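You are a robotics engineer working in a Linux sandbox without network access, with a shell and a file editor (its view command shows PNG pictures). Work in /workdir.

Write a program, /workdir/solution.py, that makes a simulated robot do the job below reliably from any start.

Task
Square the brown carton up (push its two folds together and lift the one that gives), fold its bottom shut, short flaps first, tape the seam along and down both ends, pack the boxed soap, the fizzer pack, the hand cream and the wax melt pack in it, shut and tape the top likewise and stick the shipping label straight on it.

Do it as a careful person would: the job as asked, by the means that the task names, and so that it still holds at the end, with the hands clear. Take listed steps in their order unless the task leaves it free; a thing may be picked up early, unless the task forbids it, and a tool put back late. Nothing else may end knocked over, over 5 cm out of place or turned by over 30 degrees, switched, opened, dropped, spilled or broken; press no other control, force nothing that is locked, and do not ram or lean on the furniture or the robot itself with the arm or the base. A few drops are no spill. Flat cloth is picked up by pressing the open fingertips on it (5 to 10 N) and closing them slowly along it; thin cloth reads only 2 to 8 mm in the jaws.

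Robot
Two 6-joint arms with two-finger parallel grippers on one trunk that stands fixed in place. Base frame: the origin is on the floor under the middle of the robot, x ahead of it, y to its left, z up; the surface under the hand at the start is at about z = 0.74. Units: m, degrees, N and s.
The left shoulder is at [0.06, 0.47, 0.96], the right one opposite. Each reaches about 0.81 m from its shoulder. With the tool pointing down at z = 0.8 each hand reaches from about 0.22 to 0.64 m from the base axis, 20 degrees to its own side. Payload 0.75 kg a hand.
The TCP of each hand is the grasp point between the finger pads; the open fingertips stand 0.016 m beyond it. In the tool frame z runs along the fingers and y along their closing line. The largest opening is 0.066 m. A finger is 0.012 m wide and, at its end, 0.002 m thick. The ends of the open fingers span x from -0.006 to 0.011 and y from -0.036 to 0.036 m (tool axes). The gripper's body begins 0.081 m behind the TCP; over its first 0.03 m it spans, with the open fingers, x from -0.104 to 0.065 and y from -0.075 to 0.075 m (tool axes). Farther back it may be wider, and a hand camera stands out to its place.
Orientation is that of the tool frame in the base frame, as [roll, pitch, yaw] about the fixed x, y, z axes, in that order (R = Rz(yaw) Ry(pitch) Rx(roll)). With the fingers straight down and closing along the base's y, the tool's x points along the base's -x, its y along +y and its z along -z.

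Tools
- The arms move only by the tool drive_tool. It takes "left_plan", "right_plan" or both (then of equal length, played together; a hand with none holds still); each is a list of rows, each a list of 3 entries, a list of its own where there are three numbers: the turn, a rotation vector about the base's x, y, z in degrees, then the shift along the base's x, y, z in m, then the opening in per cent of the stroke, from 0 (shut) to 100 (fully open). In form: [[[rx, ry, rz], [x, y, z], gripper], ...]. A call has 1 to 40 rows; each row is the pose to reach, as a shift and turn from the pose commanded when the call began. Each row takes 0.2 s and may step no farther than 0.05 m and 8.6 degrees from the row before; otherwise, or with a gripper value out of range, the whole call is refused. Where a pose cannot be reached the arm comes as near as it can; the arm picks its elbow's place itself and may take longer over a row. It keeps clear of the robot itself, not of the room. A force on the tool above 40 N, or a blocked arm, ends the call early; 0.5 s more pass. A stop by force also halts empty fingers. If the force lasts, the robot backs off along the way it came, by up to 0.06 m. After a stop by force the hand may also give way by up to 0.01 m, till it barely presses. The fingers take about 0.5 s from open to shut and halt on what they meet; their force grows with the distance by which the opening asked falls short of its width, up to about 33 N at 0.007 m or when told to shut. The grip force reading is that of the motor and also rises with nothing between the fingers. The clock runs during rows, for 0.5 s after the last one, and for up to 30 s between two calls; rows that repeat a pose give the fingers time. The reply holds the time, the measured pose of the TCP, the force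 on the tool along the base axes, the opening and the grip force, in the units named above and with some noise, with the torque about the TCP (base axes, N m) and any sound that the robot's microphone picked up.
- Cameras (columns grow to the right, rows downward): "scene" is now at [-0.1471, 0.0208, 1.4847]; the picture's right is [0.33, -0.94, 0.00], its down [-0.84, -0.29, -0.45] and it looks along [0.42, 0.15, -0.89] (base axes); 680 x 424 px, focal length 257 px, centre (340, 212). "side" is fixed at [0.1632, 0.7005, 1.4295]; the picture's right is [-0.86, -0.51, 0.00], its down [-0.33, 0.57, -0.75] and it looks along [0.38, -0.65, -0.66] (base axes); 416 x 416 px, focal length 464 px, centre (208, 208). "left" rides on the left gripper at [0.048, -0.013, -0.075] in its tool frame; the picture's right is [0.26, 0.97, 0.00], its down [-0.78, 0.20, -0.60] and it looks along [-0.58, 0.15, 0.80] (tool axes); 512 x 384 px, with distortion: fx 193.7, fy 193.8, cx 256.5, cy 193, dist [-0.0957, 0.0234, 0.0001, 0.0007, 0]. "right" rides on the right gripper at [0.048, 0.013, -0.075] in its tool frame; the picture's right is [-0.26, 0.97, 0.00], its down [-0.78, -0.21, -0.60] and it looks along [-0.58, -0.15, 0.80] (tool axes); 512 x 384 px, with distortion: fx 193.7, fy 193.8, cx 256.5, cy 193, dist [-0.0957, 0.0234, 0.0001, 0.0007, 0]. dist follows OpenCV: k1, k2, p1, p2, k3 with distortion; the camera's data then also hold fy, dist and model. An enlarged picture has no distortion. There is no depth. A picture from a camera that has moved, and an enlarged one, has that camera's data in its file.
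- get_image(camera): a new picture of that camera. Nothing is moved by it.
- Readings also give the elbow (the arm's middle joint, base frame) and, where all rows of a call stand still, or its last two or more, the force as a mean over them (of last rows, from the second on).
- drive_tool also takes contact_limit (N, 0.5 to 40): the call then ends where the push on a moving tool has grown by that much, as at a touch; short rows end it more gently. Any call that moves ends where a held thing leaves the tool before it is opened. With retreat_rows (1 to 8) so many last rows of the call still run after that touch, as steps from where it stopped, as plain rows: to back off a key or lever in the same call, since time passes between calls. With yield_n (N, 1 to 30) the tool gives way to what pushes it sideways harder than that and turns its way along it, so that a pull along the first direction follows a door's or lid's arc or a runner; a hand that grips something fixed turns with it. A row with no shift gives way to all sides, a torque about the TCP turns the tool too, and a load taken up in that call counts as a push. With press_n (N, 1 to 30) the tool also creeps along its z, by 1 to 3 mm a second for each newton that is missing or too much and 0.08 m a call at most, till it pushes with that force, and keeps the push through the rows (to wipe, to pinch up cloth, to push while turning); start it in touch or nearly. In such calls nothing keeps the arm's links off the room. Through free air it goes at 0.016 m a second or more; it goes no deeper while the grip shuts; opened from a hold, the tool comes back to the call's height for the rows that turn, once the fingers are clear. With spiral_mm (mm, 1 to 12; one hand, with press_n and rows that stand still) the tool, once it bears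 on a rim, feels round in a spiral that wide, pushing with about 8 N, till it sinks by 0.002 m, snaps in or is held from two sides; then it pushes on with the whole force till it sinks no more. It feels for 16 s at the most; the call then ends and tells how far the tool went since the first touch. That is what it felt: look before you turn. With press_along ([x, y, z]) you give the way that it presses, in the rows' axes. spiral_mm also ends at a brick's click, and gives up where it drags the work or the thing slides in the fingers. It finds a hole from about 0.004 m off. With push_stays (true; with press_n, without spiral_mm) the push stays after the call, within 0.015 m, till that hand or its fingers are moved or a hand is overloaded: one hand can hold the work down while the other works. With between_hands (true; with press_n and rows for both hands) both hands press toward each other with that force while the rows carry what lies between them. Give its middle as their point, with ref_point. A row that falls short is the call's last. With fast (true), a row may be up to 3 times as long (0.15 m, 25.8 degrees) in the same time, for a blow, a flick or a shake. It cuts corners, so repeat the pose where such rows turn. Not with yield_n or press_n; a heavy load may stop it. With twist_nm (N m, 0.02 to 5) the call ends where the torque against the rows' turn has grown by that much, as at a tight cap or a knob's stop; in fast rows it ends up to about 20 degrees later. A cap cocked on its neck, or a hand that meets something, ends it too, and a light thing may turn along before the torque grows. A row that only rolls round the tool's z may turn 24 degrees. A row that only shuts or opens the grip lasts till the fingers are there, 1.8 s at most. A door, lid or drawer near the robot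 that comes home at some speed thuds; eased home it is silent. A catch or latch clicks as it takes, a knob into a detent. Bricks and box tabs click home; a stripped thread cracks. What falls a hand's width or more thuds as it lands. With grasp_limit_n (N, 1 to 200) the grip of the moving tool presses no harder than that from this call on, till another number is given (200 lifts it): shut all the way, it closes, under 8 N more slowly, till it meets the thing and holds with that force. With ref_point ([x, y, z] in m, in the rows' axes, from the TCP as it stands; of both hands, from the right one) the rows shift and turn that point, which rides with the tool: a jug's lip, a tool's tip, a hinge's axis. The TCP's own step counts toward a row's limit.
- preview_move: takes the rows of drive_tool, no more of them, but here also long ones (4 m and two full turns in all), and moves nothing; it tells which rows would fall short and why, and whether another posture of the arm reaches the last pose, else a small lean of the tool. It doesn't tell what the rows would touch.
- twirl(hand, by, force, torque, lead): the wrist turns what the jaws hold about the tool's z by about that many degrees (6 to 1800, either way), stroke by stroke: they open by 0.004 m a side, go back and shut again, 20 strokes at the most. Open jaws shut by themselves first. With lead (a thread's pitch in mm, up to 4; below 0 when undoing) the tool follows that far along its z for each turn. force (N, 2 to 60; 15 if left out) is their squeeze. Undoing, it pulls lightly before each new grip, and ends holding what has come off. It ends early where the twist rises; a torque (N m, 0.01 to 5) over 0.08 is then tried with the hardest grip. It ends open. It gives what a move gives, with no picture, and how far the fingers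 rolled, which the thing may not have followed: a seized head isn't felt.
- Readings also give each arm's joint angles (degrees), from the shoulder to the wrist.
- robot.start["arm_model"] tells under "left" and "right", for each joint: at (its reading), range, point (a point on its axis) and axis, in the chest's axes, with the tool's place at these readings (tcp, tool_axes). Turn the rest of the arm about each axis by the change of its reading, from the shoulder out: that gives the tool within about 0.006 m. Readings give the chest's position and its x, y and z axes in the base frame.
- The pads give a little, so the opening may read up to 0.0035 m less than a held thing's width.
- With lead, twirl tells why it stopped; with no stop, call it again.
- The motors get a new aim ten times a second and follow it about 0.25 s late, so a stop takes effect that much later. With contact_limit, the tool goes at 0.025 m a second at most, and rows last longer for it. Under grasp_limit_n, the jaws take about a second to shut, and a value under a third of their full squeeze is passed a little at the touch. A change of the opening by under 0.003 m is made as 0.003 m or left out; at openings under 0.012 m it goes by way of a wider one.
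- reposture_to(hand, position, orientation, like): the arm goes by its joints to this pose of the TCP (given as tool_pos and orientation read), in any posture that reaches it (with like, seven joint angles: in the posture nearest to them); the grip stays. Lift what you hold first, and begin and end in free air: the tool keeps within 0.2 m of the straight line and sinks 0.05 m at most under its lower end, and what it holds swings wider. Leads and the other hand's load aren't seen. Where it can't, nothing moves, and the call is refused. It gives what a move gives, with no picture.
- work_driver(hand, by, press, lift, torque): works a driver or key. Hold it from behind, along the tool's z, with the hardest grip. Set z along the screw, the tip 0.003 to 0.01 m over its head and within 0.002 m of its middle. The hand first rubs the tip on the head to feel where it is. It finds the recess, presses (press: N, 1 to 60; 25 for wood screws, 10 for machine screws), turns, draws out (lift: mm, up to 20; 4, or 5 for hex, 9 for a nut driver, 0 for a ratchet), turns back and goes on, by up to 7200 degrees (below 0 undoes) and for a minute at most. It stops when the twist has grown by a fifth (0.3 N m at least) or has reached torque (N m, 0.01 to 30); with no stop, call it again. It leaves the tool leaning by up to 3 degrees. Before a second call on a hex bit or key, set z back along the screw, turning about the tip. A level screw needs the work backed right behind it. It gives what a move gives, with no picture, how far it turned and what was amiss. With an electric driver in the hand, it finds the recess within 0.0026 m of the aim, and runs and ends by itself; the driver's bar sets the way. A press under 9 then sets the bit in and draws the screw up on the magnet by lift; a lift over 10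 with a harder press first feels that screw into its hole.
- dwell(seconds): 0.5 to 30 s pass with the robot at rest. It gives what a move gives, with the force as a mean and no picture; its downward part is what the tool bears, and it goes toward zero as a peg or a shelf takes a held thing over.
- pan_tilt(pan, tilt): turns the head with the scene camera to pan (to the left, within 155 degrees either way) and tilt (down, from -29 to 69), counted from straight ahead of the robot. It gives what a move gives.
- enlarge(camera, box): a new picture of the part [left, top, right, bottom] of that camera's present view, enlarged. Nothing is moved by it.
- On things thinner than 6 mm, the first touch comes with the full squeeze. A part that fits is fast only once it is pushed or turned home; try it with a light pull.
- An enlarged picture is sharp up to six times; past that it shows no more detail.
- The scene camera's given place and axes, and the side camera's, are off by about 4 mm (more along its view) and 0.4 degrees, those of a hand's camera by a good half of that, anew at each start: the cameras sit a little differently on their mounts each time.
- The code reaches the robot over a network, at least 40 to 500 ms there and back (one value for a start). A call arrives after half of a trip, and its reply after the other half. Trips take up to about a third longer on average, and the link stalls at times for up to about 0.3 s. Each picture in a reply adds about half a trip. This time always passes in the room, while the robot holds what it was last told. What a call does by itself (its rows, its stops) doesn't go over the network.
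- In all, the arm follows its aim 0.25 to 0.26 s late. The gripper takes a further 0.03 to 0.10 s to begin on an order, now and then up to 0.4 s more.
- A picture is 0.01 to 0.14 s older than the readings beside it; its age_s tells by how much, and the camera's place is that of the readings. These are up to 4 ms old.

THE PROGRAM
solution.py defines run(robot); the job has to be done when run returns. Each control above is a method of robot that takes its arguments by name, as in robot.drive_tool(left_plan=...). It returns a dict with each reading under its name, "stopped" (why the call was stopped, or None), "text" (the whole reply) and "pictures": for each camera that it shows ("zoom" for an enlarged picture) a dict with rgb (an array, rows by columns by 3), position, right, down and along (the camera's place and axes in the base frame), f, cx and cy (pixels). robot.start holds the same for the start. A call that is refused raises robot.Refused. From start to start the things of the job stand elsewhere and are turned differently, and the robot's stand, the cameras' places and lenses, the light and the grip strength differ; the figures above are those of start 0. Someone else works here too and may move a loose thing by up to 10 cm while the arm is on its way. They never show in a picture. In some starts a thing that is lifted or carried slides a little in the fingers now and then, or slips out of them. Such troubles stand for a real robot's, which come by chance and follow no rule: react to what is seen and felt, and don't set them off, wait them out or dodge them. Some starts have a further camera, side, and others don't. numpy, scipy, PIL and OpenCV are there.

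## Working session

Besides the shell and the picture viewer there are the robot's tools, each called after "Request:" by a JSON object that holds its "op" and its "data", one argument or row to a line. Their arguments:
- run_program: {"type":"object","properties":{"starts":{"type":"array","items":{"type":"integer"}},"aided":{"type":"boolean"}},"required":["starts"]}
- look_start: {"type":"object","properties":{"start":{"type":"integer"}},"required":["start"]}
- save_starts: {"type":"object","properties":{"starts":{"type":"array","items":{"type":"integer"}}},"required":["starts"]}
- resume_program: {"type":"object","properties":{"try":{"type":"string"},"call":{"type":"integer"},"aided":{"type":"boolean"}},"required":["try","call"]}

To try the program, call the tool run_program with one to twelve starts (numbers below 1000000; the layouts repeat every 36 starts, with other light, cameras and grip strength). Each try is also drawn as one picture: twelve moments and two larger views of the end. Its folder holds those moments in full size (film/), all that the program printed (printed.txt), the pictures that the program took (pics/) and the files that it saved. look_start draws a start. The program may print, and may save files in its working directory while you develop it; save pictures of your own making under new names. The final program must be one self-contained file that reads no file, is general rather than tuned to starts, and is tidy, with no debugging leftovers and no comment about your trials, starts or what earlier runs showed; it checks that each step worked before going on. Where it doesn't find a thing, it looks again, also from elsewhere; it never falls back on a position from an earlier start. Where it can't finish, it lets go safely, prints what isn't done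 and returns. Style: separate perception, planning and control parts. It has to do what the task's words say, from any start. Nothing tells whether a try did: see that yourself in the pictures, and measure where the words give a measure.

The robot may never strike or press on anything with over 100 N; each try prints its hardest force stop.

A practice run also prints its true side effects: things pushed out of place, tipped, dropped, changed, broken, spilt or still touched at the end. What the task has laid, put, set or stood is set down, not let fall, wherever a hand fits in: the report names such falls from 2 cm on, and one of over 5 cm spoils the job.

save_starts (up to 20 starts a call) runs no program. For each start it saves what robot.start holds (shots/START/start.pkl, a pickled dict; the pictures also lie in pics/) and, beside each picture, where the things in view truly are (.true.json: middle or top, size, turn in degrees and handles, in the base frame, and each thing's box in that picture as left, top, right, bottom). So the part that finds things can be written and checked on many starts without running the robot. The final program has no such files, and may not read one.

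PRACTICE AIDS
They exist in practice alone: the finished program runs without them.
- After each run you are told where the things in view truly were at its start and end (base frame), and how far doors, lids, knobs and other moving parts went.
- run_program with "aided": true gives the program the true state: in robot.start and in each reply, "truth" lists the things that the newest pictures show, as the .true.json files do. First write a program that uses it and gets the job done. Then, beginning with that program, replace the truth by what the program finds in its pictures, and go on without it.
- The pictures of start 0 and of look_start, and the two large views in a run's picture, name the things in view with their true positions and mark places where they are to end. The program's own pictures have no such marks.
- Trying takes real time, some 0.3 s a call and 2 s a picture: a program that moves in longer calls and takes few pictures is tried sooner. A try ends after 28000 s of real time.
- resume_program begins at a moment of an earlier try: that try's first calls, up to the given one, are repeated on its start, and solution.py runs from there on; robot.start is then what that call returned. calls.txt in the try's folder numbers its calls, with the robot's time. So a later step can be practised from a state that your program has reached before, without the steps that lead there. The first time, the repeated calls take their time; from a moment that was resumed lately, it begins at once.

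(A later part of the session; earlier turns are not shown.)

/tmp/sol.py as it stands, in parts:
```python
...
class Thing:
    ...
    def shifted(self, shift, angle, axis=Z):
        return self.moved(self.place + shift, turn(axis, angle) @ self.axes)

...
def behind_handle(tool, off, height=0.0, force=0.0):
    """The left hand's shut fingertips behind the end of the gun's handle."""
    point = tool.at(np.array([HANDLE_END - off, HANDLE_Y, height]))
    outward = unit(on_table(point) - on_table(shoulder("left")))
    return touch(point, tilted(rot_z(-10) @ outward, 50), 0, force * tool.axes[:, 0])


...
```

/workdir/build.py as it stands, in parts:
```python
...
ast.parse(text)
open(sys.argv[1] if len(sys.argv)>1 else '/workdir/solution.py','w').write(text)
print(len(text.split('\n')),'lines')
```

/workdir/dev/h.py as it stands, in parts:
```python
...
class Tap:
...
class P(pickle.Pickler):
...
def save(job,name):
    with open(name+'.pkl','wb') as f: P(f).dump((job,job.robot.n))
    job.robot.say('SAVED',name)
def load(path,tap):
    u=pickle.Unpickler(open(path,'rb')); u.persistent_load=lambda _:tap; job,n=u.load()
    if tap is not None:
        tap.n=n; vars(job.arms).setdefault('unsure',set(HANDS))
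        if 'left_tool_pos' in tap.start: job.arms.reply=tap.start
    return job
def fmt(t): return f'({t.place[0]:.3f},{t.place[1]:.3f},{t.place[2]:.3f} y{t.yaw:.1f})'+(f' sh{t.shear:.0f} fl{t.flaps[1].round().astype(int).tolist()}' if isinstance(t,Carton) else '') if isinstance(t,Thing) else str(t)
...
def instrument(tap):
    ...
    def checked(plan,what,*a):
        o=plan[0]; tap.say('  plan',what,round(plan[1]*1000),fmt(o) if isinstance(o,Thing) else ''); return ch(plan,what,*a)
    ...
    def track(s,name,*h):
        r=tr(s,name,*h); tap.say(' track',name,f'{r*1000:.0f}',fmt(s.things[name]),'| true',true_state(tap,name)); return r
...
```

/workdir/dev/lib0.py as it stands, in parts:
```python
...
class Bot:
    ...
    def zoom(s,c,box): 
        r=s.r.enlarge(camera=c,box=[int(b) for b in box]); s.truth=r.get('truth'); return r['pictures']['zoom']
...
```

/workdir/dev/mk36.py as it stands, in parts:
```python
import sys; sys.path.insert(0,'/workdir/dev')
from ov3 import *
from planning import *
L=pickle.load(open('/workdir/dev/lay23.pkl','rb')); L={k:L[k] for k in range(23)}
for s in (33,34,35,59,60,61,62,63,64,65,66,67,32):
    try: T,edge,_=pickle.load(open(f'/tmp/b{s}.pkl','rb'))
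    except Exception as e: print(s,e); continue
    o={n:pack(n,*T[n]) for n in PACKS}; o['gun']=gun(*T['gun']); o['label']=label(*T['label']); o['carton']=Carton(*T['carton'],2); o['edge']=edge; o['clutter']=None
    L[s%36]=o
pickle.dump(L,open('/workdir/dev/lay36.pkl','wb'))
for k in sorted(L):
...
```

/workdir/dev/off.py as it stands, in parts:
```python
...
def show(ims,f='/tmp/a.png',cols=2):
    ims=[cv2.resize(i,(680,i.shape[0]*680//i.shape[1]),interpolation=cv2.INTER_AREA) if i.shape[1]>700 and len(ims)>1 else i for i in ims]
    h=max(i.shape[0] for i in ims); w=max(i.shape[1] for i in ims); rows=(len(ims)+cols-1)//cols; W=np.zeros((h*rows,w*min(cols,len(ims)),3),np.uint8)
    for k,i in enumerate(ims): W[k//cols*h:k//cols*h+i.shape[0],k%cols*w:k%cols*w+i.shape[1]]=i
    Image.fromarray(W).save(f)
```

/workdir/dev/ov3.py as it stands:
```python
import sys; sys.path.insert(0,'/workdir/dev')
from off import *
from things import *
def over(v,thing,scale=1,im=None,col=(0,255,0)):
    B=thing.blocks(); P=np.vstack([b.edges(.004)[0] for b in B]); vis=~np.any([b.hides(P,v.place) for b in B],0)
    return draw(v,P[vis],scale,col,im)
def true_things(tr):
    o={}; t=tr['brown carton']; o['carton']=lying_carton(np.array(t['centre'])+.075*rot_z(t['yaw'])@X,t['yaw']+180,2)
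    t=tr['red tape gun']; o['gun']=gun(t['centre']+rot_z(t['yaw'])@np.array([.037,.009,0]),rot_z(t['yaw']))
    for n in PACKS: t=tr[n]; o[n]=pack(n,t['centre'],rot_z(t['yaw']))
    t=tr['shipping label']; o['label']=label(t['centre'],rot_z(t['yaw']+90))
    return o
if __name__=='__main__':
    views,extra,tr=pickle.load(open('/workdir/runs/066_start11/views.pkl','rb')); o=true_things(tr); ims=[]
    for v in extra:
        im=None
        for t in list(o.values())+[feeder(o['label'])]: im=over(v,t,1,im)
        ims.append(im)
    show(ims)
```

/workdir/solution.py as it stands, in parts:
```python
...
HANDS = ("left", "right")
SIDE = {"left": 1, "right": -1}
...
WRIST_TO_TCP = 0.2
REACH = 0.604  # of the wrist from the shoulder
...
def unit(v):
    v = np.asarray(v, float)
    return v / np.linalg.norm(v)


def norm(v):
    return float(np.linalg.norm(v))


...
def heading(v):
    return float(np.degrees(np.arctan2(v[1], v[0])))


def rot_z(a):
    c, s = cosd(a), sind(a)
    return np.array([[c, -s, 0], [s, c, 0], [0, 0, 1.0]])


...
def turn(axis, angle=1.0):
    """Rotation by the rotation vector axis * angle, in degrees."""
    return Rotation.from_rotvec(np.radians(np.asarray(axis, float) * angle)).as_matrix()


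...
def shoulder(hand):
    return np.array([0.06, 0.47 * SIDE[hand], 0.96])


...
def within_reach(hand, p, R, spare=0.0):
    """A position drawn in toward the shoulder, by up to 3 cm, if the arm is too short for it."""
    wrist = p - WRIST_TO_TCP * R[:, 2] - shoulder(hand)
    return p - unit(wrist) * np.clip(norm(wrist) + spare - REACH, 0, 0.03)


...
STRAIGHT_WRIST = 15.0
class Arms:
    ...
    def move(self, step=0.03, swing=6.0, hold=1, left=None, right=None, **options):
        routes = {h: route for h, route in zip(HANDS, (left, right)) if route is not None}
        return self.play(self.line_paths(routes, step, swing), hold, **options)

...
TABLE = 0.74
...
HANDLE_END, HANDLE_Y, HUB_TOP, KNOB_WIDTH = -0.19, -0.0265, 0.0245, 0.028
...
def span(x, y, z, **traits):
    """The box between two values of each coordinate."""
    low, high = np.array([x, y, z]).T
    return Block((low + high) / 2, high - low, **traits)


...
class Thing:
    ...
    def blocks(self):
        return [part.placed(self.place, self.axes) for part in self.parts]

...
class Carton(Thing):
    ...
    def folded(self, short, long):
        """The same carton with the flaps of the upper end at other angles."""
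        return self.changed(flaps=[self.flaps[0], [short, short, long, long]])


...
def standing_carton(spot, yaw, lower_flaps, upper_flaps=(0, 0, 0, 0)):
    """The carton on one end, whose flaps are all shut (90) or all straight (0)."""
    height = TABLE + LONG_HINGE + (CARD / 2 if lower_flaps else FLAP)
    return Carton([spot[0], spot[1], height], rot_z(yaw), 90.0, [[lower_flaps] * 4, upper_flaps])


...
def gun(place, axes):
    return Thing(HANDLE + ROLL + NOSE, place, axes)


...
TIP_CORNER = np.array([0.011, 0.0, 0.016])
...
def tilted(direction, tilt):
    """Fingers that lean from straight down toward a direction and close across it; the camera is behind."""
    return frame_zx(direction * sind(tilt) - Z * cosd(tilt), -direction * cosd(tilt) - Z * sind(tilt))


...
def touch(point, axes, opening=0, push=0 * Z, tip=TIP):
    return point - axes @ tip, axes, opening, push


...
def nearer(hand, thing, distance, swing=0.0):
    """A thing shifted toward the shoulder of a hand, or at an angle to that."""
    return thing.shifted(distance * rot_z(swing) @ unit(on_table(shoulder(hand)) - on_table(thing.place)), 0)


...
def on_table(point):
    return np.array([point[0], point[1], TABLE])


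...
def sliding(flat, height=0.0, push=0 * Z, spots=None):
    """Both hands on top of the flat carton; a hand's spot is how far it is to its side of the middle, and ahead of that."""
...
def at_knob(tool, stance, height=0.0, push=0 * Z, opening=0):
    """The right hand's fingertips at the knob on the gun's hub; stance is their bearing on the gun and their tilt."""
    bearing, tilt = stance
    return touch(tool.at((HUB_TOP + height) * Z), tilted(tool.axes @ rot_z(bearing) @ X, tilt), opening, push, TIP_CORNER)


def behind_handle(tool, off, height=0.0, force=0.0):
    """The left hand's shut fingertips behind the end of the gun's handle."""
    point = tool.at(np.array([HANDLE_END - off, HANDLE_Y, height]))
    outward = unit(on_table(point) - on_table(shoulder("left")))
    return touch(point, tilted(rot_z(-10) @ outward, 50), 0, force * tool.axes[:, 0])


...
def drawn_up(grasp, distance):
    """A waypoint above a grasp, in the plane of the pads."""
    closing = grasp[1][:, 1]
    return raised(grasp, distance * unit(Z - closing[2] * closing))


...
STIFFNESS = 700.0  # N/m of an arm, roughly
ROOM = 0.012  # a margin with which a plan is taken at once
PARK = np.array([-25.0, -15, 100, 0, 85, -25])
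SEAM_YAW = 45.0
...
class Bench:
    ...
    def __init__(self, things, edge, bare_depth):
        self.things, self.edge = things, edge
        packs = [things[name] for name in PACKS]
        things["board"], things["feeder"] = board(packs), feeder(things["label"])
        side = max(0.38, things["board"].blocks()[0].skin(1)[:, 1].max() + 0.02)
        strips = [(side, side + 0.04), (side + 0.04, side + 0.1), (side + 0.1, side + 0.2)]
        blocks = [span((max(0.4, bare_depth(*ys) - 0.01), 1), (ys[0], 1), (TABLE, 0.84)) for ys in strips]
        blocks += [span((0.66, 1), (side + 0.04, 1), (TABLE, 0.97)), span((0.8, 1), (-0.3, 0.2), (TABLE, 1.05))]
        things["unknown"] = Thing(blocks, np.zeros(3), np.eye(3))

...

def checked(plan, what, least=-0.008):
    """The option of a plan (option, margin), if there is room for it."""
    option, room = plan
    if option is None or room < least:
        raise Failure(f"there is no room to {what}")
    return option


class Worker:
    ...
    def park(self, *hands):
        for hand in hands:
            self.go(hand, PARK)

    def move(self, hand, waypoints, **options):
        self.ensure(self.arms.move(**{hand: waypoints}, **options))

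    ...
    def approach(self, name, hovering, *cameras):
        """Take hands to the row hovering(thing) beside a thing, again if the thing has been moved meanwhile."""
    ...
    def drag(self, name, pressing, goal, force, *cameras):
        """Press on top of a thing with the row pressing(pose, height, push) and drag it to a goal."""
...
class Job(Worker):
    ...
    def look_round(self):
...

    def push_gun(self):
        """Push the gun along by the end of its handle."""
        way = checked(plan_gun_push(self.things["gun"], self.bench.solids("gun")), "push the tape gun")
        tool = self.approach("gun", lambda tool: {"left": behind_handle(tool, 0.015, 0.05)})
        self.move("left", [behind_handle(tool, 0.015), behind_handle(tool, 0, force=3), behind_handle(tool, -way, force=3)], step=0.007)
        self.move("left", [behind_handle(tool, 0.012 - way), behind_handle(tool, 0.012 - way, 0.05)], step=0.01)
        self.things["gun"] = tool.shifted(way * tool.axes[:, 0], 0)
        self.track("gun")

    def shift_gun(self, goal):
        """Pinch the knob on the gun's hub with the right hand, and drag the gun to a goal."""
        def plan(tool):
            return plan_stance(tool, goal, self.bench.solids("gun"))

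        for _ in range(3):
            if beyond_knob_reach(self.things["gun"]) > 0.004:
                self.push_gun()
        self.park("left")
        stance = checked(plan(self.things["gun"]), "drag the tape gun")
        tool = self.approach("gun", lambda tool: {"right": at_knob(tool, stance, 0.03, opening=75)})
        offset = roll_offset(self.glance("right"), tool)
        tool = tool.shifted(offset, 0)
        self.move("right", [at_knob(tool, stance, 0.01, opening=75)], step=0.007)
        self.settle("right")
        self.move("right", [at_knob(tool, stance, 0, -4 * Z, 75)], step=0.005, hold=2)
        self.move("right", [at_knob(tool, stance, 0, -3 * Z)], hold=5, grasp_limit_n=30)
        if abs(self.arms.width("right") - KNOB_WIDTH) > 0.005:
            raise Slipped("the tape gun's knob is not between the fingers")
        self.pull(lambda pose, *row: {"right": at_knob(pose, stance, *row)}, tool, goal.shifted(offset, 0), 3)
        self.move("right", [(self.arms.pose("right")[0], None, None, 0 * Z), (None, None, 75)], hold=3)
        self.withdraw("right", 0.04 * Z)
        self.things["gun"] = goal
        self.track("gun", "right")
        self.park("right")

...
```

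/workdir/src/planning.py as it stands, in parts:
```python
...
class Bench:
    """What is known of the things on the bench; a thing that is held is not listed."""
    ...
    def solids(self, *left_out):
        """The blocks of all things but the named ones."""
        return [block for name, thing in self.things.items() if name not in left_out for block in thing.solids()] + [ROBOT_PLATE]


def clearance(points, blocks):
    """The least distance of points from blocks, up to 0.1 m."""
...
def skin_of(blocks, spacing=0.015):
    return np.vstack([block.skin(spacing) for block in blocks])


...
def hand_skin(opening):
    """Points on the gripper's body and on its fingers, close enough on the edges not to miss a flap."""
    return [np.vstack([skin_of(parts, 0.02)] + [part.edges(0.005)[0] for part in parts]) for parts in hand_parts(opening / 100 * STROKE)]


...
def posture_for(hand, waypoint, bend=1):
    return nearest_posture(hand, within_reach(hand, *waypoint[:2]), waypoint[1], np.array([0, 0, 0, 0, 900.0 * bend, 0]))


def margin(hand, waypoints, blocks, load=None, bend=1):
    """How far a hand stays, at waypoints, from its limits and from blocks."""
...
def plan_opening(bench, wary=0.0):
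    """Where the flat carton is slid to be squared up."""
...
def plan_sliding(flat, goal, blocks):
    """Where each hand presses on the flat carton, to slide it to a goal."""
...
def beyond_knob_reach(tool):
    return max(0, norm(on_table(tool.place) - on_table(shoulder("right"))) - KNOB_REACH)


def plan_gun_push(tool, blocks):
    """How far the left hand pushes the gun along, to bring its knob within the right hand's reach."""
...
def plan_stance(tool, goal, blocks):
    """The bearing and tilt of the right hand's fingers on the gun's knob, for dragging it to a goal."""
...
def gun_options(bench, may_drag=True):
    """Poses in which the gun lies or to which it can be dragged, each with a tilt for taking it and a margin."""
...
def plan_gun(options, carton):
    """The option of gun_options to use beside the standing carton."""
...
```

```bash
cd /workdir && cp -r src dev/src_106 && cp solution.py dev/built_106.py && dev/p <<'E'
sub('geometry','''def nearest_posture(hand, p, R, like):''','''def reachable(hand, p, R):
    """A pose drawn in toward the shoulder and, if that is not enough, leant toward it by up to 25 degrees."""
    p = within_reach(hand, p, R)
    for angle in range(26):
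        axes = turn(unit(np.cross(R[:, 2], p - shoulder(hand))), angle) @ R if angle else R
        if norm(p - WRIST_TO_TCP * axes[:, 2] - shoulder(hand)) < REACH + 0.001:
            break
    return p, axes


def nearest_posture(hand, p, R, like):''')
sub('control','nearest_posture(h, within_reach(h, p, R), R, like)','nearest_posture(h, *reachable(h, p, R), like)')
sub('planning','nearest_posture(hand, within_reach(hand, *waypoint[:2]), waypoint[1], np','nearest_posture(hand, *reachable(hand, *waypoint[:2]), np')
# sliding
sub('routes','''a hand's spot is how far it is to its side of the middle, and ahead of that."""''','''a hand's spot is how far it is to its side of the middle, and ahead of that.

    The fingers lean toward the middle, or by the spot's swing more away from the robot.
    """''')
sub('routes','outward, (aside, ahead) = SIDE','outward, (swing, aside, ahead) = SIDE')
sub('routes','row[hand] = touch(point, tilted(-outward, tilt), 0, push)','row[hand] = touch(point, tilted(rot_z(SIDE[hand] * swing) @ -outward, tilt + swing / 4), 0, push)')
sub('planning','options = itertools.product((0.135, 0.115, 0.095, 0.075, 0.055), (0, 0.02, 0.04))','options = itertools.product((0, 25, 50), (0.135, 0.115, 0.095, 0.075, 0.055), (0, 0.02, 0.04))')
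sub('planning','nearest = max(0.335, bench.edge + 0.085)','nearest = max(0.335, bench.edge + 0.07)')
sub('planning','''        yield margin("left", [grasp, drawn_up(grasp, 0.04)], blocks)
''','''        yield margin("left", [grasp, drawn_up(grasp, 0.04)], blocks)
        yield 0.001 * (posture_for("left", drawn_up(grasp, 0.04))[4] - 2 * STRAIGHT_WRIST)
''')
sub('control','STRAIGHT_WRIST = 15.0\n','')
sub('geometry','REACH = 0.604  # of the wrist from the shoulder\n','REACH = 0.604  # of the wrist from the shoulder\nSTRAIGHT_WRIST = 15.0  # the bend under which rows cannot steer the wrist\n')
sub('planning','for tilt in (40, 30, 47, 53) for swing in (0, -10, 10, -20, 20)), margins)','for tilt in (40, 30, 47, 53, 60, 66) for swing in (0, -10, 10, -20, 20)), margins)')
E
cat > /tmp/t.py <<'E'
import sys; sys.path[:0]=['/workdir/dev']
from ov3 import *
from planning import *
L=pickle.load(open('/workdir/dev/lay36.pkl','rb'))
for k in map(int,sys.argv[1:]):
    o=dict(L[k]); o.pop('clutter'); b=Bench(o,o.pop('edge'),lambda *y:.44)
    goal,m=plan_opening(b); sp=plan_sliding(o['carton'],goal,b.solids('carton'))
    print(k,sp,[round(1000*min(margin(h,[sliding(p,spots=sp)[h]],b.solids('carton')) for p in (o['carton'],goal))) for h in HANDS],flush=True)
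E
(python /tmp/t.py 23 26 30 12 1 > /tmp/A.txt & python /tmp/t.py 9 7 24 28 21 29 > /tmp/B.txt; wait); cat /tmp/A.txt /tmp/B.txt
dev/p <<'E'
from planning import *
L=pickle.load(open('/workdir/dev/lay36.pkl','rb'))
o=dict(L[24]); o.pop('clutter'); b=Bench(o,o.pop('edge'),lambda *y:.46)
o['carton']=standing_carton((.365,.02),45,0).folded(90,50)
g=o['gun']
print(plan_gun_push(g,b.solids('gun')))
goal,m=plan_gun(gun_options(b),o['carton']); print(goal[0].place,goal[0].yaw,goal[1],m)
print(plan_stance(g,goal[0],b.solids('gun')))
out=heading(g.place-shoulder('right'))-g.yaw
for t in (53,60,66,72):
    w=at_knob(g,(out,t),0,opening=75); print(t,REACH-norm(w[0]-.2*w[1][:,2]-shoulder('right')),margin('right',[w],b.solids('gun')+g.blocks()[-1:]),[round(1000*clearance(w[0]+hand_skin(75)[0]@w[1].T,[bl])) for bl in g.blocks()],posture_for('right',w))
print(o['unknown'].blocks()[-1].centre,o['unknown'].blocks()[-1].half)
E
```

```text
23 {'left': (0, 0.135, 0), 'right': (50, 0.055, 0)} [29, 11]
26 {'left': (0, 0.135, 0), 'right': (0, 0.135, 0)} [35, 17]
30 {'left': (0, 0.135, 0), 'right': (0, 0.115, 0.02)} [41, 26]
12 {'left': (0, 0.135, 0), 'right': (0, 0.095, 0.04)} [38, 26]
1 {'left': (0, 0.135, 0), 'right': (0, 0.055, 0)} [33, 37]
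9 {'left': (0, 0.135, 0), 'right': (50, 0.095, 0.02)} [40, 19]
7 {'left': (0, 0.055, 0.04), 'right': (0, 0.095, 0)} [27, 28]
24 {'left': (0, 0.135, 0), 'right': (0, 0.095, 0.02)} [46, 27]
28 {'left': (0, 0.135, 0.04), 'right': (0, 0.075, 0.04)} [34, 21]
21 {'left': (0, 0.135, 0.02), 'right': (0, 0.115, 0)} [27, 30]
29 {'left': (0, 0.135, 0), 'right': (0, 0.095, 0)} [42, 36]
(np.float64(0.03), -0.01534417855767049)
[0.58  0.005 0.769] -80.18448360882803 30 0.003137070940680188
((115.19088284793605, 66), -0.011055109094555007)
53 -0.008347432983948355 -0.05834743298394836 [88, 44, 56, 46, 46] [28.3037 76.7423 20.4853  0.     29.7724 -0.    ]
60 0.005948054638545863 -0.014445109674484513 [85, 40, 54, 42, 41] [28.3037 74.2226 29.8223  0.     15.9551 -0.    ]
66 0.015237198101692107 -0.01700712001696566 [84, 37, 52, 33, 32] [28.3037 71.8412 38.6624  0.      3.4964 -0.    ]
72 0.021539375477089395 -0.010034761120182603 [82, 35, 51, 24, 23] [28.3037 71.666  43.3166 -0.     -6.9826  0.    ]
[ 0.9   -0.05   0.895] [0.1   0.25  0.155]
```

```bash
cd /workdir && dev/p <<'E'
from planning import *
L=pickle.load(open('/workdir/dev/lay36.pkl','rb'))
for k in (24,9,0):
  o=dict(L[k]); o.pop('clutter'); b=Bench(o,o.pop('edge'),lambda *y:.46)
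  o['carton']=standing_carton((max(.335,b.edge+.07),.03),45,0).folded(90,50)
  tool=o['gun']; blocks=b.solids('gun')
  for way in (.02,.03,.04,.05,.06,.08,.1):
    goal=tool.shifted(way*tool.axes[:,0],0)
    print(k,way,np.round(1000*np.array([margin("left",[behind_handle(tool,.015)],blocks),margin('left',[behind_handle(tool,-way)],blocks),clearance(skin_of(goal.blocks()),blocks),beyond_knob_reach(goal)])),posture_for('left',behind_handle(tool,-way)).round())
from PIL import Image
d='/workdir/runs/106_start60/'
import glob
fs=sorted(glob.glob(d+'pics/*zoom.png'))
show([np.array(Image.open(f).convert('RGB')) for f in (fs[4],fs[-1])])
E
```

```text
24 0.02 [-1. -9. -2. 31.] [ 30.  71.  36.  23.  25. -30.]
24 0.03 [ -1. -15.  -4.  29.] [ 31.  75.  29.  21.  28. -27.]
24 0.04 [ -1. -51.  -5.  26.] [ 31.  79.  20.  18.  33. -24.]
24 0.05 [ -1. -58.  -7.  23.] [ 32.  79.  20.  18.  33. -24.]
24 0.06 [ -1. -65.  -9.  21.] [ 32.  79.  20.  18.  33. -24.]
24 0.08 [ -1. -80. -12.  16.] [ 34.  79.  20.  18.  33. -23.]
24 0.1 [ -1. -94. -16.  12.] [ 35.  82.  18.  18.  25. -23.]
9 0.02 [-3.  1. 37. 29.] [ 26.  57.  66.  53.  12. -61.]
9 0.03 [-3.  2. 36. 24.] [ 27.  58.  64.  49.  13. -57.]
9 0.04 [-3.  4. 36. 20.] [ 28.  59.  62.  45.  14. -53.]
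9 0.05 [-3.  6. 35. 15.] [ 28.  60.  59.  41.  15. -49.]
9 0.06 [-3.  8. 34. 11.] [ 29.  62.  56.  38.  16. -45.]
9 0.08 [-3.  4. 32.  3.] [ 30.  65.  50.  32.  19. -39.]
9 0.1 [-3. -3. 30.  0.] [ 32.  69.  42.  26.  23. -33.]
0 0.02 [ 0.  4. 55.  6.] [ 27.  59.  61.  44.  14. -52.]
0 0.03 [ 0.  6. 56.  0.] [ 28.  60.  59.  41.  15. -49.]
0 0.04 [ 0.  8. 56.  0.] [ 28.  61.  57.  39.  16. -46.]
0 0.05 [ 0.  9. 57.  0.] [ 29.  62.  55.  36.  17. -43.]
0 0.06 [ 0.  7. 57.  0.] [ 30.  64.  52.  34.  18. -41.]
0 0.08 [ 0.  1. 58.  0.] [ 31.  66.  46.  29.  21. -36.]
0 0.1 [ 0. -6. 59.  0.] [ 32.  70.  39.  25.  24. -31.]
```

View /tmp/a.png

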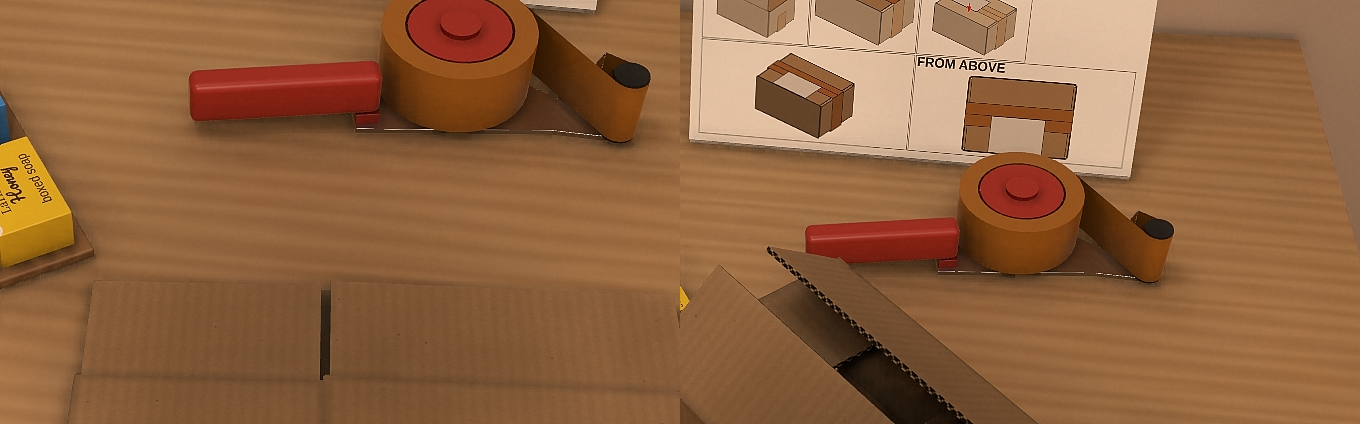

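```bash
cd /workdir && dev/p <<'E'
sub('planning','for tilt in (40, 30, 47, 53, 60, 66) for','for tilt in (40, 30, 47, 53) for')
sub('planning','span((0.8, 1), (-0.3, 0.2), (TABLE, 1.05))]','span((max(0.8, edge + 0.55), 1), (-0.3, 0.2), (TABLE, 1.05))]')
sub('routes','''def behind_handle(''','''def on_roll(tool, height=0.0, push=0 * Z):
    """The right hand's fingertips on the near rim of the gun's roll."""
    outward = on_table(tool.place) - on_table(shoulder("right"))
    point = tool.place - 0.044 * unit(outward) + (HUB_TOP + height) * Z
    return {"right": touch(point, tilted(unit(outward), np.interp(norm(outward), [0.75, 0.78, 0.8], [38, 44, 52])), 15, push, TIP_CORNER)}


def behind_handle(''')
betw('job','    def push_gun(self):','    def shift_gun(','''    def fetch_gun(self):
        """Bring the gun's knob within the right hand's reach: push the end of the handle, or else draw the gun by its roll."""
        tool = self.things["gun"]
        way, room = plan_gun_push(tool, self.bench.solids("gun"))
        if room < LEAST_ROOM:
            self.park("left")
            self.drag("gun", on_roll, nearer("right", tool, beyond_knob_reach(tool) + 0.015), 10, "right")
            return
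        self.park("right")
        tool = self.approach("gun", lambda tool: {"left": behind_handle(tool, 0.015, 0.05)})
        self.move("left", [behind_handle(tool, 0.015), behind_handle(tool, 0, force=3), behind_handle(tool, -way, force=3)], step=0.007)
        self.move("left", [behind_handle(tool, 0.012 - way), behind_handle(tool, 0.012 - way, 0.05)], step=0.01)
        self.things["gun"] = tool.shifted(way * tool.axes[:, 0], 0)
        self.track("gun")

''')
sub('job','self.push_gun()','self.fetch_gun()')
sub('planning','ROOM = 0.012  # a margin with which a plan is taken at once\n','ROOM, LEAST_ROOM = 0.012, -0.008  # the margins with which a plan is taken at once, and at all\n')
sub('worker','def checked(plan, what, least=-0.008):','def checked(plan, what, least=LEAST_ROOM):')
open('/workdir/solution.py','w').write('''import sys; sys.path.insert(0,'/workdir/dev')
from h import *
def run(robot):
    import job as J
    tap=Tap(robot); instrument(tap); job=J.Job(tap); job.look_round(); save(job,'s1')
    for _ in range(3):
        if beyond_knob_reach(job.things['gun'])>.004: job.fetch_gun()
    job.shift_gun(gun(np.array([.6,.005,job.things['gun'].place[2]]),rot_z(-75)))
    print(fmt(job.things['gun']))
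''')
E
```

```text
(no output)
```

Request:
{"op": "run_program", "data": {
  "starts": [60],
  "aided": true
}}

```text
start 60: the program ran to its end; ended at 167 s after 88 calls; force stops 0; side effects: none; picture: runs/108_start60/film.png
truly, at the start (base frame, m): brown carton middle [0.411, 0.024, 0.742], turned -88.0 degrees; boxed soap middle [0.581, 0.192, 0.763], turned 31.0 degrees; brown carton inside top [0.366, 0.023, 0.818], turned -88.0 degrees; fizzer pack middle [0.67, 0.245, 0.767], turned 31.0 degrees; hand cream middle [0.541, 0.264, 0.764], turned 31.0 degrees; wax melt pack middle [0.632, 0.316, 0.761], turned 31.0 degrees; shipping label middle [0.374, -0.327, 0.815], turned -97.0 degrees; pink rosette middle [0.588, 0.424, 0.786], turned -90.0 degrees; brown carton back bottom flap middle [0.326, -0.128, 0.751], turned to 0.0 degrees (shut 90.0, open 0.0); hat box price card middle [0.662, 0.42, 0.783], turned -90.0 degrees; order board middle [0.605, 0.253, 0.744], turned 31.0 degrees; brown carton front bottom flap middle [0.322, 0.022, 0.742], turned to 0.0 degrees (shut 90.0, open 0.0); brown carton back wall middle [0.415, -0.126, 0.751], turned to 178.0 degrees (shut 90.0, open 0.0); brown carton left bottom flap middle [0.325, 0.057, 0.748], turned to 0.0 degrees (shut 90.0, open 0.0); greeting card pick middle [0.728, 0.422, 0.805], turned -90.0 degrees; brown carton left wall middle [0.41, 0.059, 0.748], turned to 2.0 degrees (shut 90.0, open 0.0)
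truly, at the end (base frame, m): brown carton middle [0.411, 0.024, 0.742], turned -88.0 degrees; boxed soap middle [0.57, 0.219, 0.763], turned -5.0 degrees; brown carton inside top [0.366, 0.023, 0.818], turned -88.0 degrees; fizzer pack middle [0.67, 0.245, 0.767], turned 31.0 degrees; hand cream middle [0.539, 0.27, 0.764], turned 25.0 degrees; wax melt pack middle [0.632, 0.316, 0.761], turned 31.0 degrees; shipping label middle [0.374, -0.327, 0.815], turned -97.0 degrees; label feeder middle [0.4, -0.33, 0.777], turned -97.0 degrees; pink rosette middle [0.588, 0.424, 0.786], turned -90.0 degrees
truly, parts that move: brown carton back bottom flap turns from 90 (shut) to 0 (open) degrees: 0 at the start, 0 to 0 on the way, 0 at the end; brown carton front bottom flap turns from 90 (shut) to 0 (open) degrees: 0 at the start, 0 to 0 on the way, 0 at the end; brown carton back wall turns from 90 (shut) to 0 (open) degrees: 178 at the start, 178 to 178 on the way, 178 at the end; brown carton left bottom flap turns from 90 (shut) to 0 (open) degrees: 0 at the start, 0 to 0 on the way, 0 at the end; brown carton left wall turns from 90 (shut) to 0 (open) degrees: 2 at the start, 2 to 2 on the way, 2 at the end; brown carton left top flap turns from 90 (shut) to 0 (open) degrees: 0 at the start, 0 to 0 on the way, 0 at the end; brown carton front top flap turns from 90 (shut) to 0 (open) degrees: 0 at the start, 0 to 0 on the way, 0 at the end; brown carton back top flap turns from 90 (shut) to 0 (open) degrees: 0 at the start, 0 to 0 on the way, 0 at the end
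(0.597,0.009,0.769 y-76.5)
```

```bash
cd /workdir; tail -28 runs/108_start60/dev.log | cut -c1-170; dev/q 108 50 75 | cut -d'|' -f1
```

```text
[46]   fit [0.41] (0.409,-0.055,0.746 y91.3) sh2 fl[0, 0, 0, 0]
[46]  seek carton (0.409,-0.055,0.746 y91.3) sh2 fl[0, 0, 0, 0] | true [0.411, 0.024, 0.742] y-88.0 t0
[47]   fit [0.97 0.11] (0.739,-0.102,0.769 y-80.0)
[47]  seek gun (0.739,-0.102,0.769 y-80.0) | true 
[48]   fit [1.03 0.43] (0.367,-0.333,0.815 y-7.1)
[48]  seek label (0.367,-0.333,0.815 y-7.1) | true [ 0.374 -0.327  0.815] y-97.0 t0
[49]   fit [0.97] (0.577,0.188,0.763 y29.7)
[49]  seek boxed soap (0.577,0.188,0.763 y29.7) | true [0.581 0.192 0.763] y31.0 t0
[50]   fit [0.9] (0.666,0.240,0.767 y29.9)
[50]  seek fizzer pack (0.666,0.240,0.767 y29.9) | true [0.67  0.245 0.767] y31.0 t0
[51]   fit [0.94 0.29] (0.538,0.260,0.764 y30.5)
[51]  seek hand cream (0.538,0.260,0.764 y30.5) | true [0.541 0.264 0.764] y31.0 t0
[52]   fit [0.89] (0.629,0.310,0.761 y29.6)
[52]  seek wax melt pack (0.629,0.310,0.761 y29.6) | true [0.632 0.316 0.761] y31.0 t0
[54] SAVED s1
[59]   fit [0.86] (0.739,-0.102,0.769 y-80.0)
[59]  track gun 0 (0.739,-0.102,0.769 y-80.0) | true [ 0.743 -0.095  0.769] y-80.0 t0
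[68]   fit [0.86] (0.700,-0.124,0.769 y-80.5)
[68]  track gun 4 (0.700,-0.124,0.769 y-80.5) | true [ 0.704 -0.117  0.769] y-81.0 t0
[68]   plan drag the tape gun 9 
[71]   fit [0.97] (0.700,-0.124,0.769 y-80.5)
[71]  track gun 0 (0.700,-0.124,0.769 y-80.5) | true [ 0.704 -0.117  0.769] y-81.0 t0
[72]   fit [0.93 0.85 0.79] (0.699,-0.124,0.768 y-78.4)
[72] roll offset [-0.605 -0.502 -1.5  ]
[87]   fit [0.85] (0.597,0.009,0.769 y-76.5)
[87]  track gun 8 (0.597,0.009,0.769 y-76.5) | true [0.6   0.015 0.769] y-77.0 t0
[55] L p[343.9,601.5,1093.6] lag[0.6,1.2,0.9] [0,0,0] F[1,0,2] 
[56] R p[696.8,-124.2,856.3] lag[1.3,0.3,-3.6] [0,0,0] F[-8,-6,0] 
[57] R p[699.3,-123.5,852.0] lag[-1.2,-0.4,0.7] [0,0,0] F[-5,-3,0] 
[60] R p[696.8,-124.6,818.1] lag[1.3,0.3,4.6] [0,0,0] F[-8,-5,1] 
[61] R p[697.6,-124.3,807.5] lag[0.6,0.0,5.2] [0,0,-10] F[-10,-5,16] 
[62] R p[698.8,-123.3,807.7] lag[-0.7,-1.0,-0.2] [0,0,-10] F[-10,-5,17] 
[63] R p[676.4,-135.3,808.3] lag[-2.1,-1.7,-0.5] [-3,-1,-10] F[8,5,10] 
[64] R p[661.3,-143.1,808.4] lag[-1.6,-2.3,-0.1] [-3,-1,-10] F[8,5,10] 
[65] R p[657.4,-145.4,808.3] lag[-1.4,-2.8,0.2] [-3,-1,-10] F[8,5,10] 
[66] R p[657.1,-145.9,849.1] lag[0.5,0.0,8.8] [0,0,0] F[0,0,-3] 
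[69] R p[694.8,-127.2,845.2] lag[1.6,1.1,-2.7] [0,0,0] F[-9,-4,1] 
[70] R p[698.1,-125.8,842.8] lag[-1.6,-0.3,-0.4] [0,0,0] F[-10,-5,1] 
[73] R p[696.8,-126.0,821.6] lag[-1.0,-0.6,-0.7] [0,0,0] F[1,1,1] 
[74] R p[696.4,-127.0,818.8] lag[-0.5,0.4,2.2] [0,0,0] F[2,1,1] 
[75] R p[694.3,-127.2,815.6] lag[1.5,0.6,5.4] [0,0,0] F[0,-1,0] 
```

```bash
cd /workdir && cat src/fitting.py; sed -n 1,105p src/vision.py
```

```text
from vision import *
from things import *

# ======================================================================
# Perception: fitting the shapes of things to pictures
# ======================================================================

COLOURS = {  # a hue as seen from that of the bench: its direction, the tolerance of that, its least and greatest distance
    "boxed soap": (-94, 14, 0.35, 3), "fizzer pack": (139, 15, 0.55, 3), "hand cream": (50, 15, 0.4, 3),
    "wax melt pack": (82, 16, 0.5, 3), "red": (7, 19, 0.45, 3), "tape": (-65, 16, 0.17, 3), "white": (127, 24, 0.22, 0.56)}
FAINT = 0.012  # slope of the logarithm of brightness below which an edge fades out


def shades(rgb):
    """Logarithms of red and of blue against green, and of green."""
    level = np.log(np.asarray(rgb, np.float32) + 8)
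    return np.concatenate([level[..., ::2] - level[..., 1:2], level[..., 1:2]], -1)


def bench_shade(views):
    """The shade of the bench top, which tells a camera's colour cast and exposure."""
    x, y = np.meshgrid(np.linspace(0.3, 0.65, 40), np.linspace(-0.15, 0.3, 40))
    points = np.dstack([x, y, np.full_like(x, TABLE)])
    colours = np.vstack([view.sample(points)[view.inside(view.project(points))] for view in views])
    return np.median(shades(colours[colours.max(1) > 60]), 0)


def blurred(image, sigma):
    return cv2.GaussianBlur(image, (0, 0), sigma) if sigma > 0.4 else image


class Sight:
    """What a picture shows of edges and colours; screens are the blocks of the arms in front of its camera."""

    def __init__(self, view, cast, screens=()):
        self.view, self.screens, self.cache = view, list(screens), {}
        smooth = blurred(view.rgb.astype(np.float32), 0.7)
        shade = shades(smooth) - cast
        hue = shade[..., :2] @ [1, 1j]
        self.hue, self.tint, self.light = np.degrees(np.angle(hue)), np.abs(hue), shade[..., 2]
        self.clear = np.ones(smooth.shape[:2], np.float32)
        if view.camera in HANDS:
            dark = cv2.morphologyEx((view.rgb.max(2) < 60).astype(np.uint8), cv2.MORPH_OPEN, np.ones((9, 9)))
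            self.clear -= cv2.dilate(dark, np.ones((7, 7)))
        gx, gy = (cv2.Scharr(np.log(smooth + 20), -1, *order, scale=1 / 32) for order in ((1, 0), (0, 1)))
        xx, yy, xy = (gx * gx).mean(2), (gy * gy).mean(2), (gx * gy).mean(2)
        self.slopes = np.dstack([xx - yy, 2 * xy]) * (self.clear / (2 * blurred(xx + yy, 2.0) + FAINT ** 2))[..., None]

    def card(self):
        """Where a picture from the scene camera shows plain card: the bench's colour without its grain."""
        brown, scale = self.tint < 0.2, self.view.focal[0] / 0.8
        level = cv2.GaussianBlur(self.light, (0, 0), sigmaX=0.006 * scale, sigmaY=0.0025 * scale)
        grain = blurred(np.abs(cv2.Sobel(level, -1, 0, 2)), 0.004 * scale)
        return np.clip(2 - 2.9 * grain / np.median(grain[brown]), 0, 1) * brown

    def field(self, colour, blur):
        """A colour's mask, or without a colour the edges as vectors of twice their angle, blurred by some pixels."""
        sigma = 2 ** (np.round(2 * np.log2(max(blur, 0.3))) / 2)
        if (colour, sigma) not in self.cache:
            if colour is None:
                image = (blurred(self.slopes, sigma) - blurred(self.slopes, 3 * sigma + 6)) * np.hypot(1, sigma / 1.5)
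            elif colour == "card":
                image = self.card() if blur == 0 else blurred(self.field("card", 0), sigma)
            else:
                direction, tolerance, least, most = COLOURS[colour]
                mask = (np.abs(wrap(self.hue - direction)) < tolerance) & (self.tint > least) & (self.tint < most)
                if colour == "white":
                    mask &= self.light > 0.05
                image = blurred(mask * self.clear, sigma)
            self.cache[colour, sigma] = image.astype(np.float32)
        return self.cache[colour, sigma]

    def shown(self, points, blocks):
        """Which points are in the picture and hidden by none of the blocks."""
        pixels = self.view.project(points)
        shown = self.view.inside(pixels, 2)
        shown[shown] = self.clear[tuple(pixels[shown].astype(int).T[::-1])] > 0
        for block in blocks + self.screens:
            shown[shown] = ~block.hides(points[shown], self.view.place)
        return shown

    def read(self, colour, points, shifts, blur):
        """A field's values at the points, for each of the shifts; the blur is in metres."""
        own = ((points - self.view.place) @ self.view.axes).astype(np.float32)
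        moves = (shifts @ self.view.axes).astype(np.float32)
        column, row = self.view.pixels_of(*(own[:, k] + moves[:, k, None] for k in range(3)))
        image = self.field(colour, blur * self.view.focal[0] / np.linalg.norm(own, axis=1).mean())
        return cv2.remap(image, column - 0.5, row - 0.5, cv2.INTER_LINEAR)


class Match:
    """How well some sights show a thing, near a given pose."""

    def __init__(self, sights, thing, others=(), spacing=0.005):
        blocks = thing.blocks()
        hiding = blocks + list(others)
        points, directions = (np.vstack(k) for k in zip(*[block.edges(spacing) for block in blocks]))
        self.centre, self.lines, self.patches, self.faces = thing.place, [], [], []
        self.radius = np.linalg.norm(points - thing.place, axis=1).max()
        for sight in sights:
            shown = sight.shown(points, hiding)
            if shown.any():
                self.lines.append((sight, points[shown], directions[shown], self.shares(sight.view, points[shown], spacing)))
            if isinstance(thing, Carton) and sight.view.camera == "scene":
                self.faces += self.face_samples(sight, blocks, hiding)
            for block in blocks:
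                if block.colour:
                    self.patches += self.colour_samples(sight, block, hiding, 1.5 * spacing)
        self.count = sum(line[3].sum() for line in self.lines)
        self.colour_count = sum(len(patch[1]) for patch in self.patches if patch[3] > 0)

    @staticmethod
    def shares(view, points, spacing):
        """Weights for points on edges, so that those which crowd together in the picture count as one."""
        pixels = view.project(points)
        radius = 1.5 * spacing * view.focal[0] / np.linalg.norm(points - view.place, axis=1)
        return np.minimum(1, 3 / KDTree(pixels).query_ball_point(pixels, radius, return_length=True))

    @staticmethod
    def colour_samples(sight, block, hiding, spacing):
        """Points that should show a block's colour (1), and points just outside its outline that should not (-1)."""
        eye, skin, halo = sight.view.place, block.skin(spacing), block.grown(0.005).edges(spacing)[0]
        halo = halo[~block.grown(0.002).hides(2 * halo - eye, eye)]
        samples = [(sight, points[sight.shown(points, hiding)], block.colour, sign) for points, sign in ((skin, 1), (halo, -1))]
        return [sample for sample in samples if len(sample[1])]

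    @staticmethod
    def face_samples(sight, panels, hiding, spacing=0.014):
        """Points well inside the faces of a carton's panels, each with its share of all the card in the picture."""
        points, areas, view = [], [], sight.view
        for panel in panels:
            sideways, onward = np.meshgrid(grid(panel.half[0] - 0.018, spacing), grid(panel.half[2] - 0.018, spacing))
            ray = view.place - panel.centre
            facing = unit(ray) @ panel.axes[:, 1]
            own = np.column_stack([sideways.ravel(), np.full(onward.size, np.sign(facing) * panel.half[1]), onward.ravel()])
            points.append(panel.centre + own @ panel.axes.T)
            areas.append(np.full(len(own), abs(facing) * (spacing * view.focal[0] / norm(ray)) ** 2))
        points, areas = np.vstack(points), np.hstack(areas)
        shown = sight.shown(points, hiding)
        return [(sight, points[shown], areas[shown] / max(sight.field("card", 0).sum(), 10000))] if shown.any() else []

    def turned(self, points, G):
        return self.centre + (points - self.centre) @ G.T

    def edge_support(self, shifts=np.zeros((1, 3)), G=np.eye(3), blur=0.001):
        total = np.zeros(len(shifts))
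        for sight, points, directions, shares in self.lines:
            points = self.turned(points, G)
            run = (sight.view.project(points + 0.001 * directions @ G.T) - sight.view.project(points)) @ [1, 1j]
            across = -shares * (run / np.maximum(np.abs(run), 1e-9)) ** 2
            slopes = sight.read(None, points, shifts, blur)
            total += slopes.reshape(len(shifts), -1) @ np.column_stack([across.real, across.imag]).astype(np.float32).ravel()
        return total / max(self.count, 1)

    def colour_support(self, shifts=np.zeros((1, 3)), G=np.eye(3), blur=0.001):
        support = np.zeros(len(shifts))
        for sight, points, colour, sign in self.patches:
            count = sum(len(patch[1]) for patch in self.patches if patch[3] == sign)
            support += sign * sight.read(colour, self.turned(points, G), shifts, blur).sum(1) / count
        return support

    def face_support(self, shifts=np.zeros((1, 3)), G=np.eye(3), blur=0.001):
        return sum(((sight.read("card", self.turned(points, G), shifts, blur) - 0.25) @ shares for sight, points, shares in self.faces),
                   np.zeros(len(shifts)))

    def support(self, *pose):
        return self.edge_support(*pose) + 0.5 * self.colour_support(*pose) + 0.25 * self.face_support(*pose)


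def grid(reach, step):
    return np.arange(-round(reach / step), round(reach / step) + 1) * step


def best_poses(match, plane, reach, swing, step, keep=1):
    """The shifts and turns in a plane (axes) that fit best, out of a grid with that step."""
    shifts = np.stack(np.meshgrid(grid(reach, step), grid(reach, step)), -1).reshape(-1, 2) @ plane[:, :2].T
    angles = grid(swing, np.degrees(1.3 * step / match.radius))
    scores = np.array([match.support(shifts, turn(plane[:, 2], angle), 0.7 * step) for angle in angles])
    poses = []
    for _ in range(keep):
        i, j = np.unravel_index(scores.argmax(), scores.shape)
        poses.append((shifts[j], angles[i]))
        scores[max(i - 3, 0):i + 4, np.linalg.norm(shifts - shifts[j], axis=1) < 3.5 * step] = -np.inf
    return poses


def refine(sights, thing, others=(), plane=np.eye(3), step=0.002):
    """The pose near the given one that fits best, with its support."""
    while step > 0.0002:
        match = Match(sights, thing, others)
        (shift, angle), = best_poses(match, plane, 3 * step, np.degrees(3.9 * step / match.radius), step)
        thing, step = thing.shifted(shift, angle, plane[:, 2]), step / 2.5
    return thing, float(Match(sights, thing, others).support()[0])


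def refine_freely(sights, thing, others, plane):
    """The same, leaving the plane too."""
    for k in range(1, 7):
        thing, support = refine(sights, thing, others, np.roll(plane, k, 1))
    return thing, support


def search(sights, thing, reach, swing, others=(), plane=np.eye(3), keep=3):
    """The pose within a reach (m) and a swing (degrees) of the given one that fits best, with its support."""
    step = float(np.clip(reach / 12, 0.002, 0.005))
    poses = best_poses(Match(sights, thing, others, spacing=0.012), plane, reach, swing, step, keep) + [(0 * Z, 0)]
    return max((refine(sights, thing.shifted(shift, angle, plane[:, 2]), others, plane, 0.6 * step) for shift, angle in poses),
               key=lambda fit: fit[1])


def blobs(sight, colour, height, least):
    """Where patches of a colour, larger than an area, lie if they are at that height; the largest first."""
    _, _, stats, middles = cv2.connectedComponentsWithStats((sight.field(colour, 2) > 0.5).astype(np.uint8))
    places = sight.view.on_plane(middles, height * Z)
    areas = stats[:, cv2.CC_STAT_AREA] * (np.linalg.norm(places - sight.view.place, axis=1) / sight.view.focal[0]) ** 2
    return [places[i] for i in np.argsort(-areas) if i > 0 and areas[i] > least]
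from control import *
import cv2
from scipy import sparse
from scipy.sparse.linalg import spsolve
from scipy.spatial import KDTree

# ======================================================================
# Perception: cameras and their calibration
# ======================================================================


class View:
    """A picture with the place, axes (right, down, along) and lens of its camera."""

    def __init__(self, camera, picture):
        self.camera = camera
        self.rgb = np.asarray(picture["rgb"])
        self.place = np.array(picture["position"], float)
        self.axes = Rotation.from_matrix(np.column_stack([picture[k] for k in ("right", "down", "along")])).as_matrix()
        self.told = self.place, self.axes
        self.joints = None
        self.focal = np.array([picture["f"], picture.get("fy", picture["f"])])
        self.middle = np.array([picture["cx"], picture["cy"]])
        self.dist = np.array(picture.get("dist", np.zeros(5)), float)
        self.size = np.array(self.rgb.shape[1::-1])

    def pixels_of(self, x, y, depth):
        """Column and row of points that are given in the camera's axes."""
        depth = np.maximum(depth, 1e-3)
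        x, y = x / depth, y / depth
        if self.dist.any():
            k1, k2, p1, p2, k3 = self.dist.tolist()
            r = np.minimum(x * x + y * y, 9)
            s = 1 + r * (k1 + r * (k2 + r * k3))
            x, y = x * s + 2 * p1 * x * y + p2 * (r + 2 * x * x), y * s + p1 * (r + 2 * y * y) + 2 * p2 * x * y
        return float(self.middle[0]) + float(self.focal[0]) * x, float(self.middle[1]) + float(self.focal[1]) * y

    def project(self, points):
        return np.stack(self.pixels_of(*np.moveaxis((np.asarray(points, float) - self.place) @ self.axes, -1, 0)), -1)

    def own_rays(self, pixels):
        """Unit rays through pixels, in the camera's axes."""
        flat = ((np.asarray(pixels, float) - self.middle) / self.focal).reshape(-1, 1, 2)
        if self.dist.any():
            flat = cv2.undistortPointsIter(flat, np.eye(3), self.dist, None, None, (cv2.TERM_CRITERIA_COUNT, 20, 0))
        rays = np.column_stack([flat[:, 0], np.ones(len(flat))])
        return (rays / np.linalg.norm(rays, axis=1, keepdims=True)).reshape(np.shape(pixels)[:-1] + (3,))

    def on_plane(self, pixels, point, normal=Z):
        rays = self.own_rays(pixels) @ self.axes.T
        return self.place + rays * ((point - self.place) @ normal / (rays @ normal))[..., None]

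    def inside(self, pixels, margin=1):
        return ((pixels > margin) & (pixels < self.size - margin)).all(-1)

    def sample(self, points, image=None):
        """Colours (or values of an image of the picture's size) where a grid of points shows."""
        uv = (self.project(points) - 0.5).astype(np.float32)
        return cv2.remap(self.rgb if image is None else image, uv[..., 0], uv[..., 1], cv2.INTER_LINEAR,
                         borderMode=cv2.BORDER_REPLICATE)


class Cameras:
    """Takes pictures and puts their cameras where they truly are."""

    def __init__(self, robot, arms):
        self.robot, self.arms = robot, arms
        self.error = {camera: np.zeros(6) for camera in HANDS + ("scene",)}  # shift (m) and turn (degrees)
        self.mount, self.whole = {}, None
        for h in HANDS:
            p, R = arms.read_pose(h)
            view = View(h, robot.start["pictures"][h])
            self.mount[h] = R.T @ (view.place - p), R.T @ view.axes

    def locate(self, view):
        error = self.error[view.camera]
        if view.camera in HANDS:
            p, R = forward(view.camera, view.joints + self.arms.zero[view.camera])
            offset, axes = self.mount[view.camera]
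            view.place, view.axes = p + R @ (offset + error[:3]), R @ turn(error[3:]) @ axes
        else:
            view.place, view.axes = view.told[0] + error[:3], turn(error[3:]) @ view.told[1]
        return view

    def take(self, camera, box=None):
        if box is None:
            view = View(camera, self.robot.get_image(camera=camera)["pictures"][camera])
        else:
            view = View(camera, self.robot.enlarge(camera=camera, box=[int(round(b)) for b in box])["pictures"]["zoom"])
        if camera in HANDS:
            offset, axes = self.mount[camera]
            R = view.axes @ axes.T
            view.joints = nearest_posture(camera, view.place - R @ offset, R, self.arms.read_joints(camera))
        elif box is None:
            self.whole = view
        return self.locate(view)

    def close_up(self, point, width):
        """The scene camera's enlarged picture of a patch that wide round a point."""
        whole = self.locate(self.whole)
        half = min(0.5, whole.focal[0] * width / norm(point - whole.place) / whole.size[0] / 2) * whole.size
        middle = np.clip(whole.project(point), half, whole.size - half)
        return self.take("scene", np.r_[middle - half, middle + half])
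```

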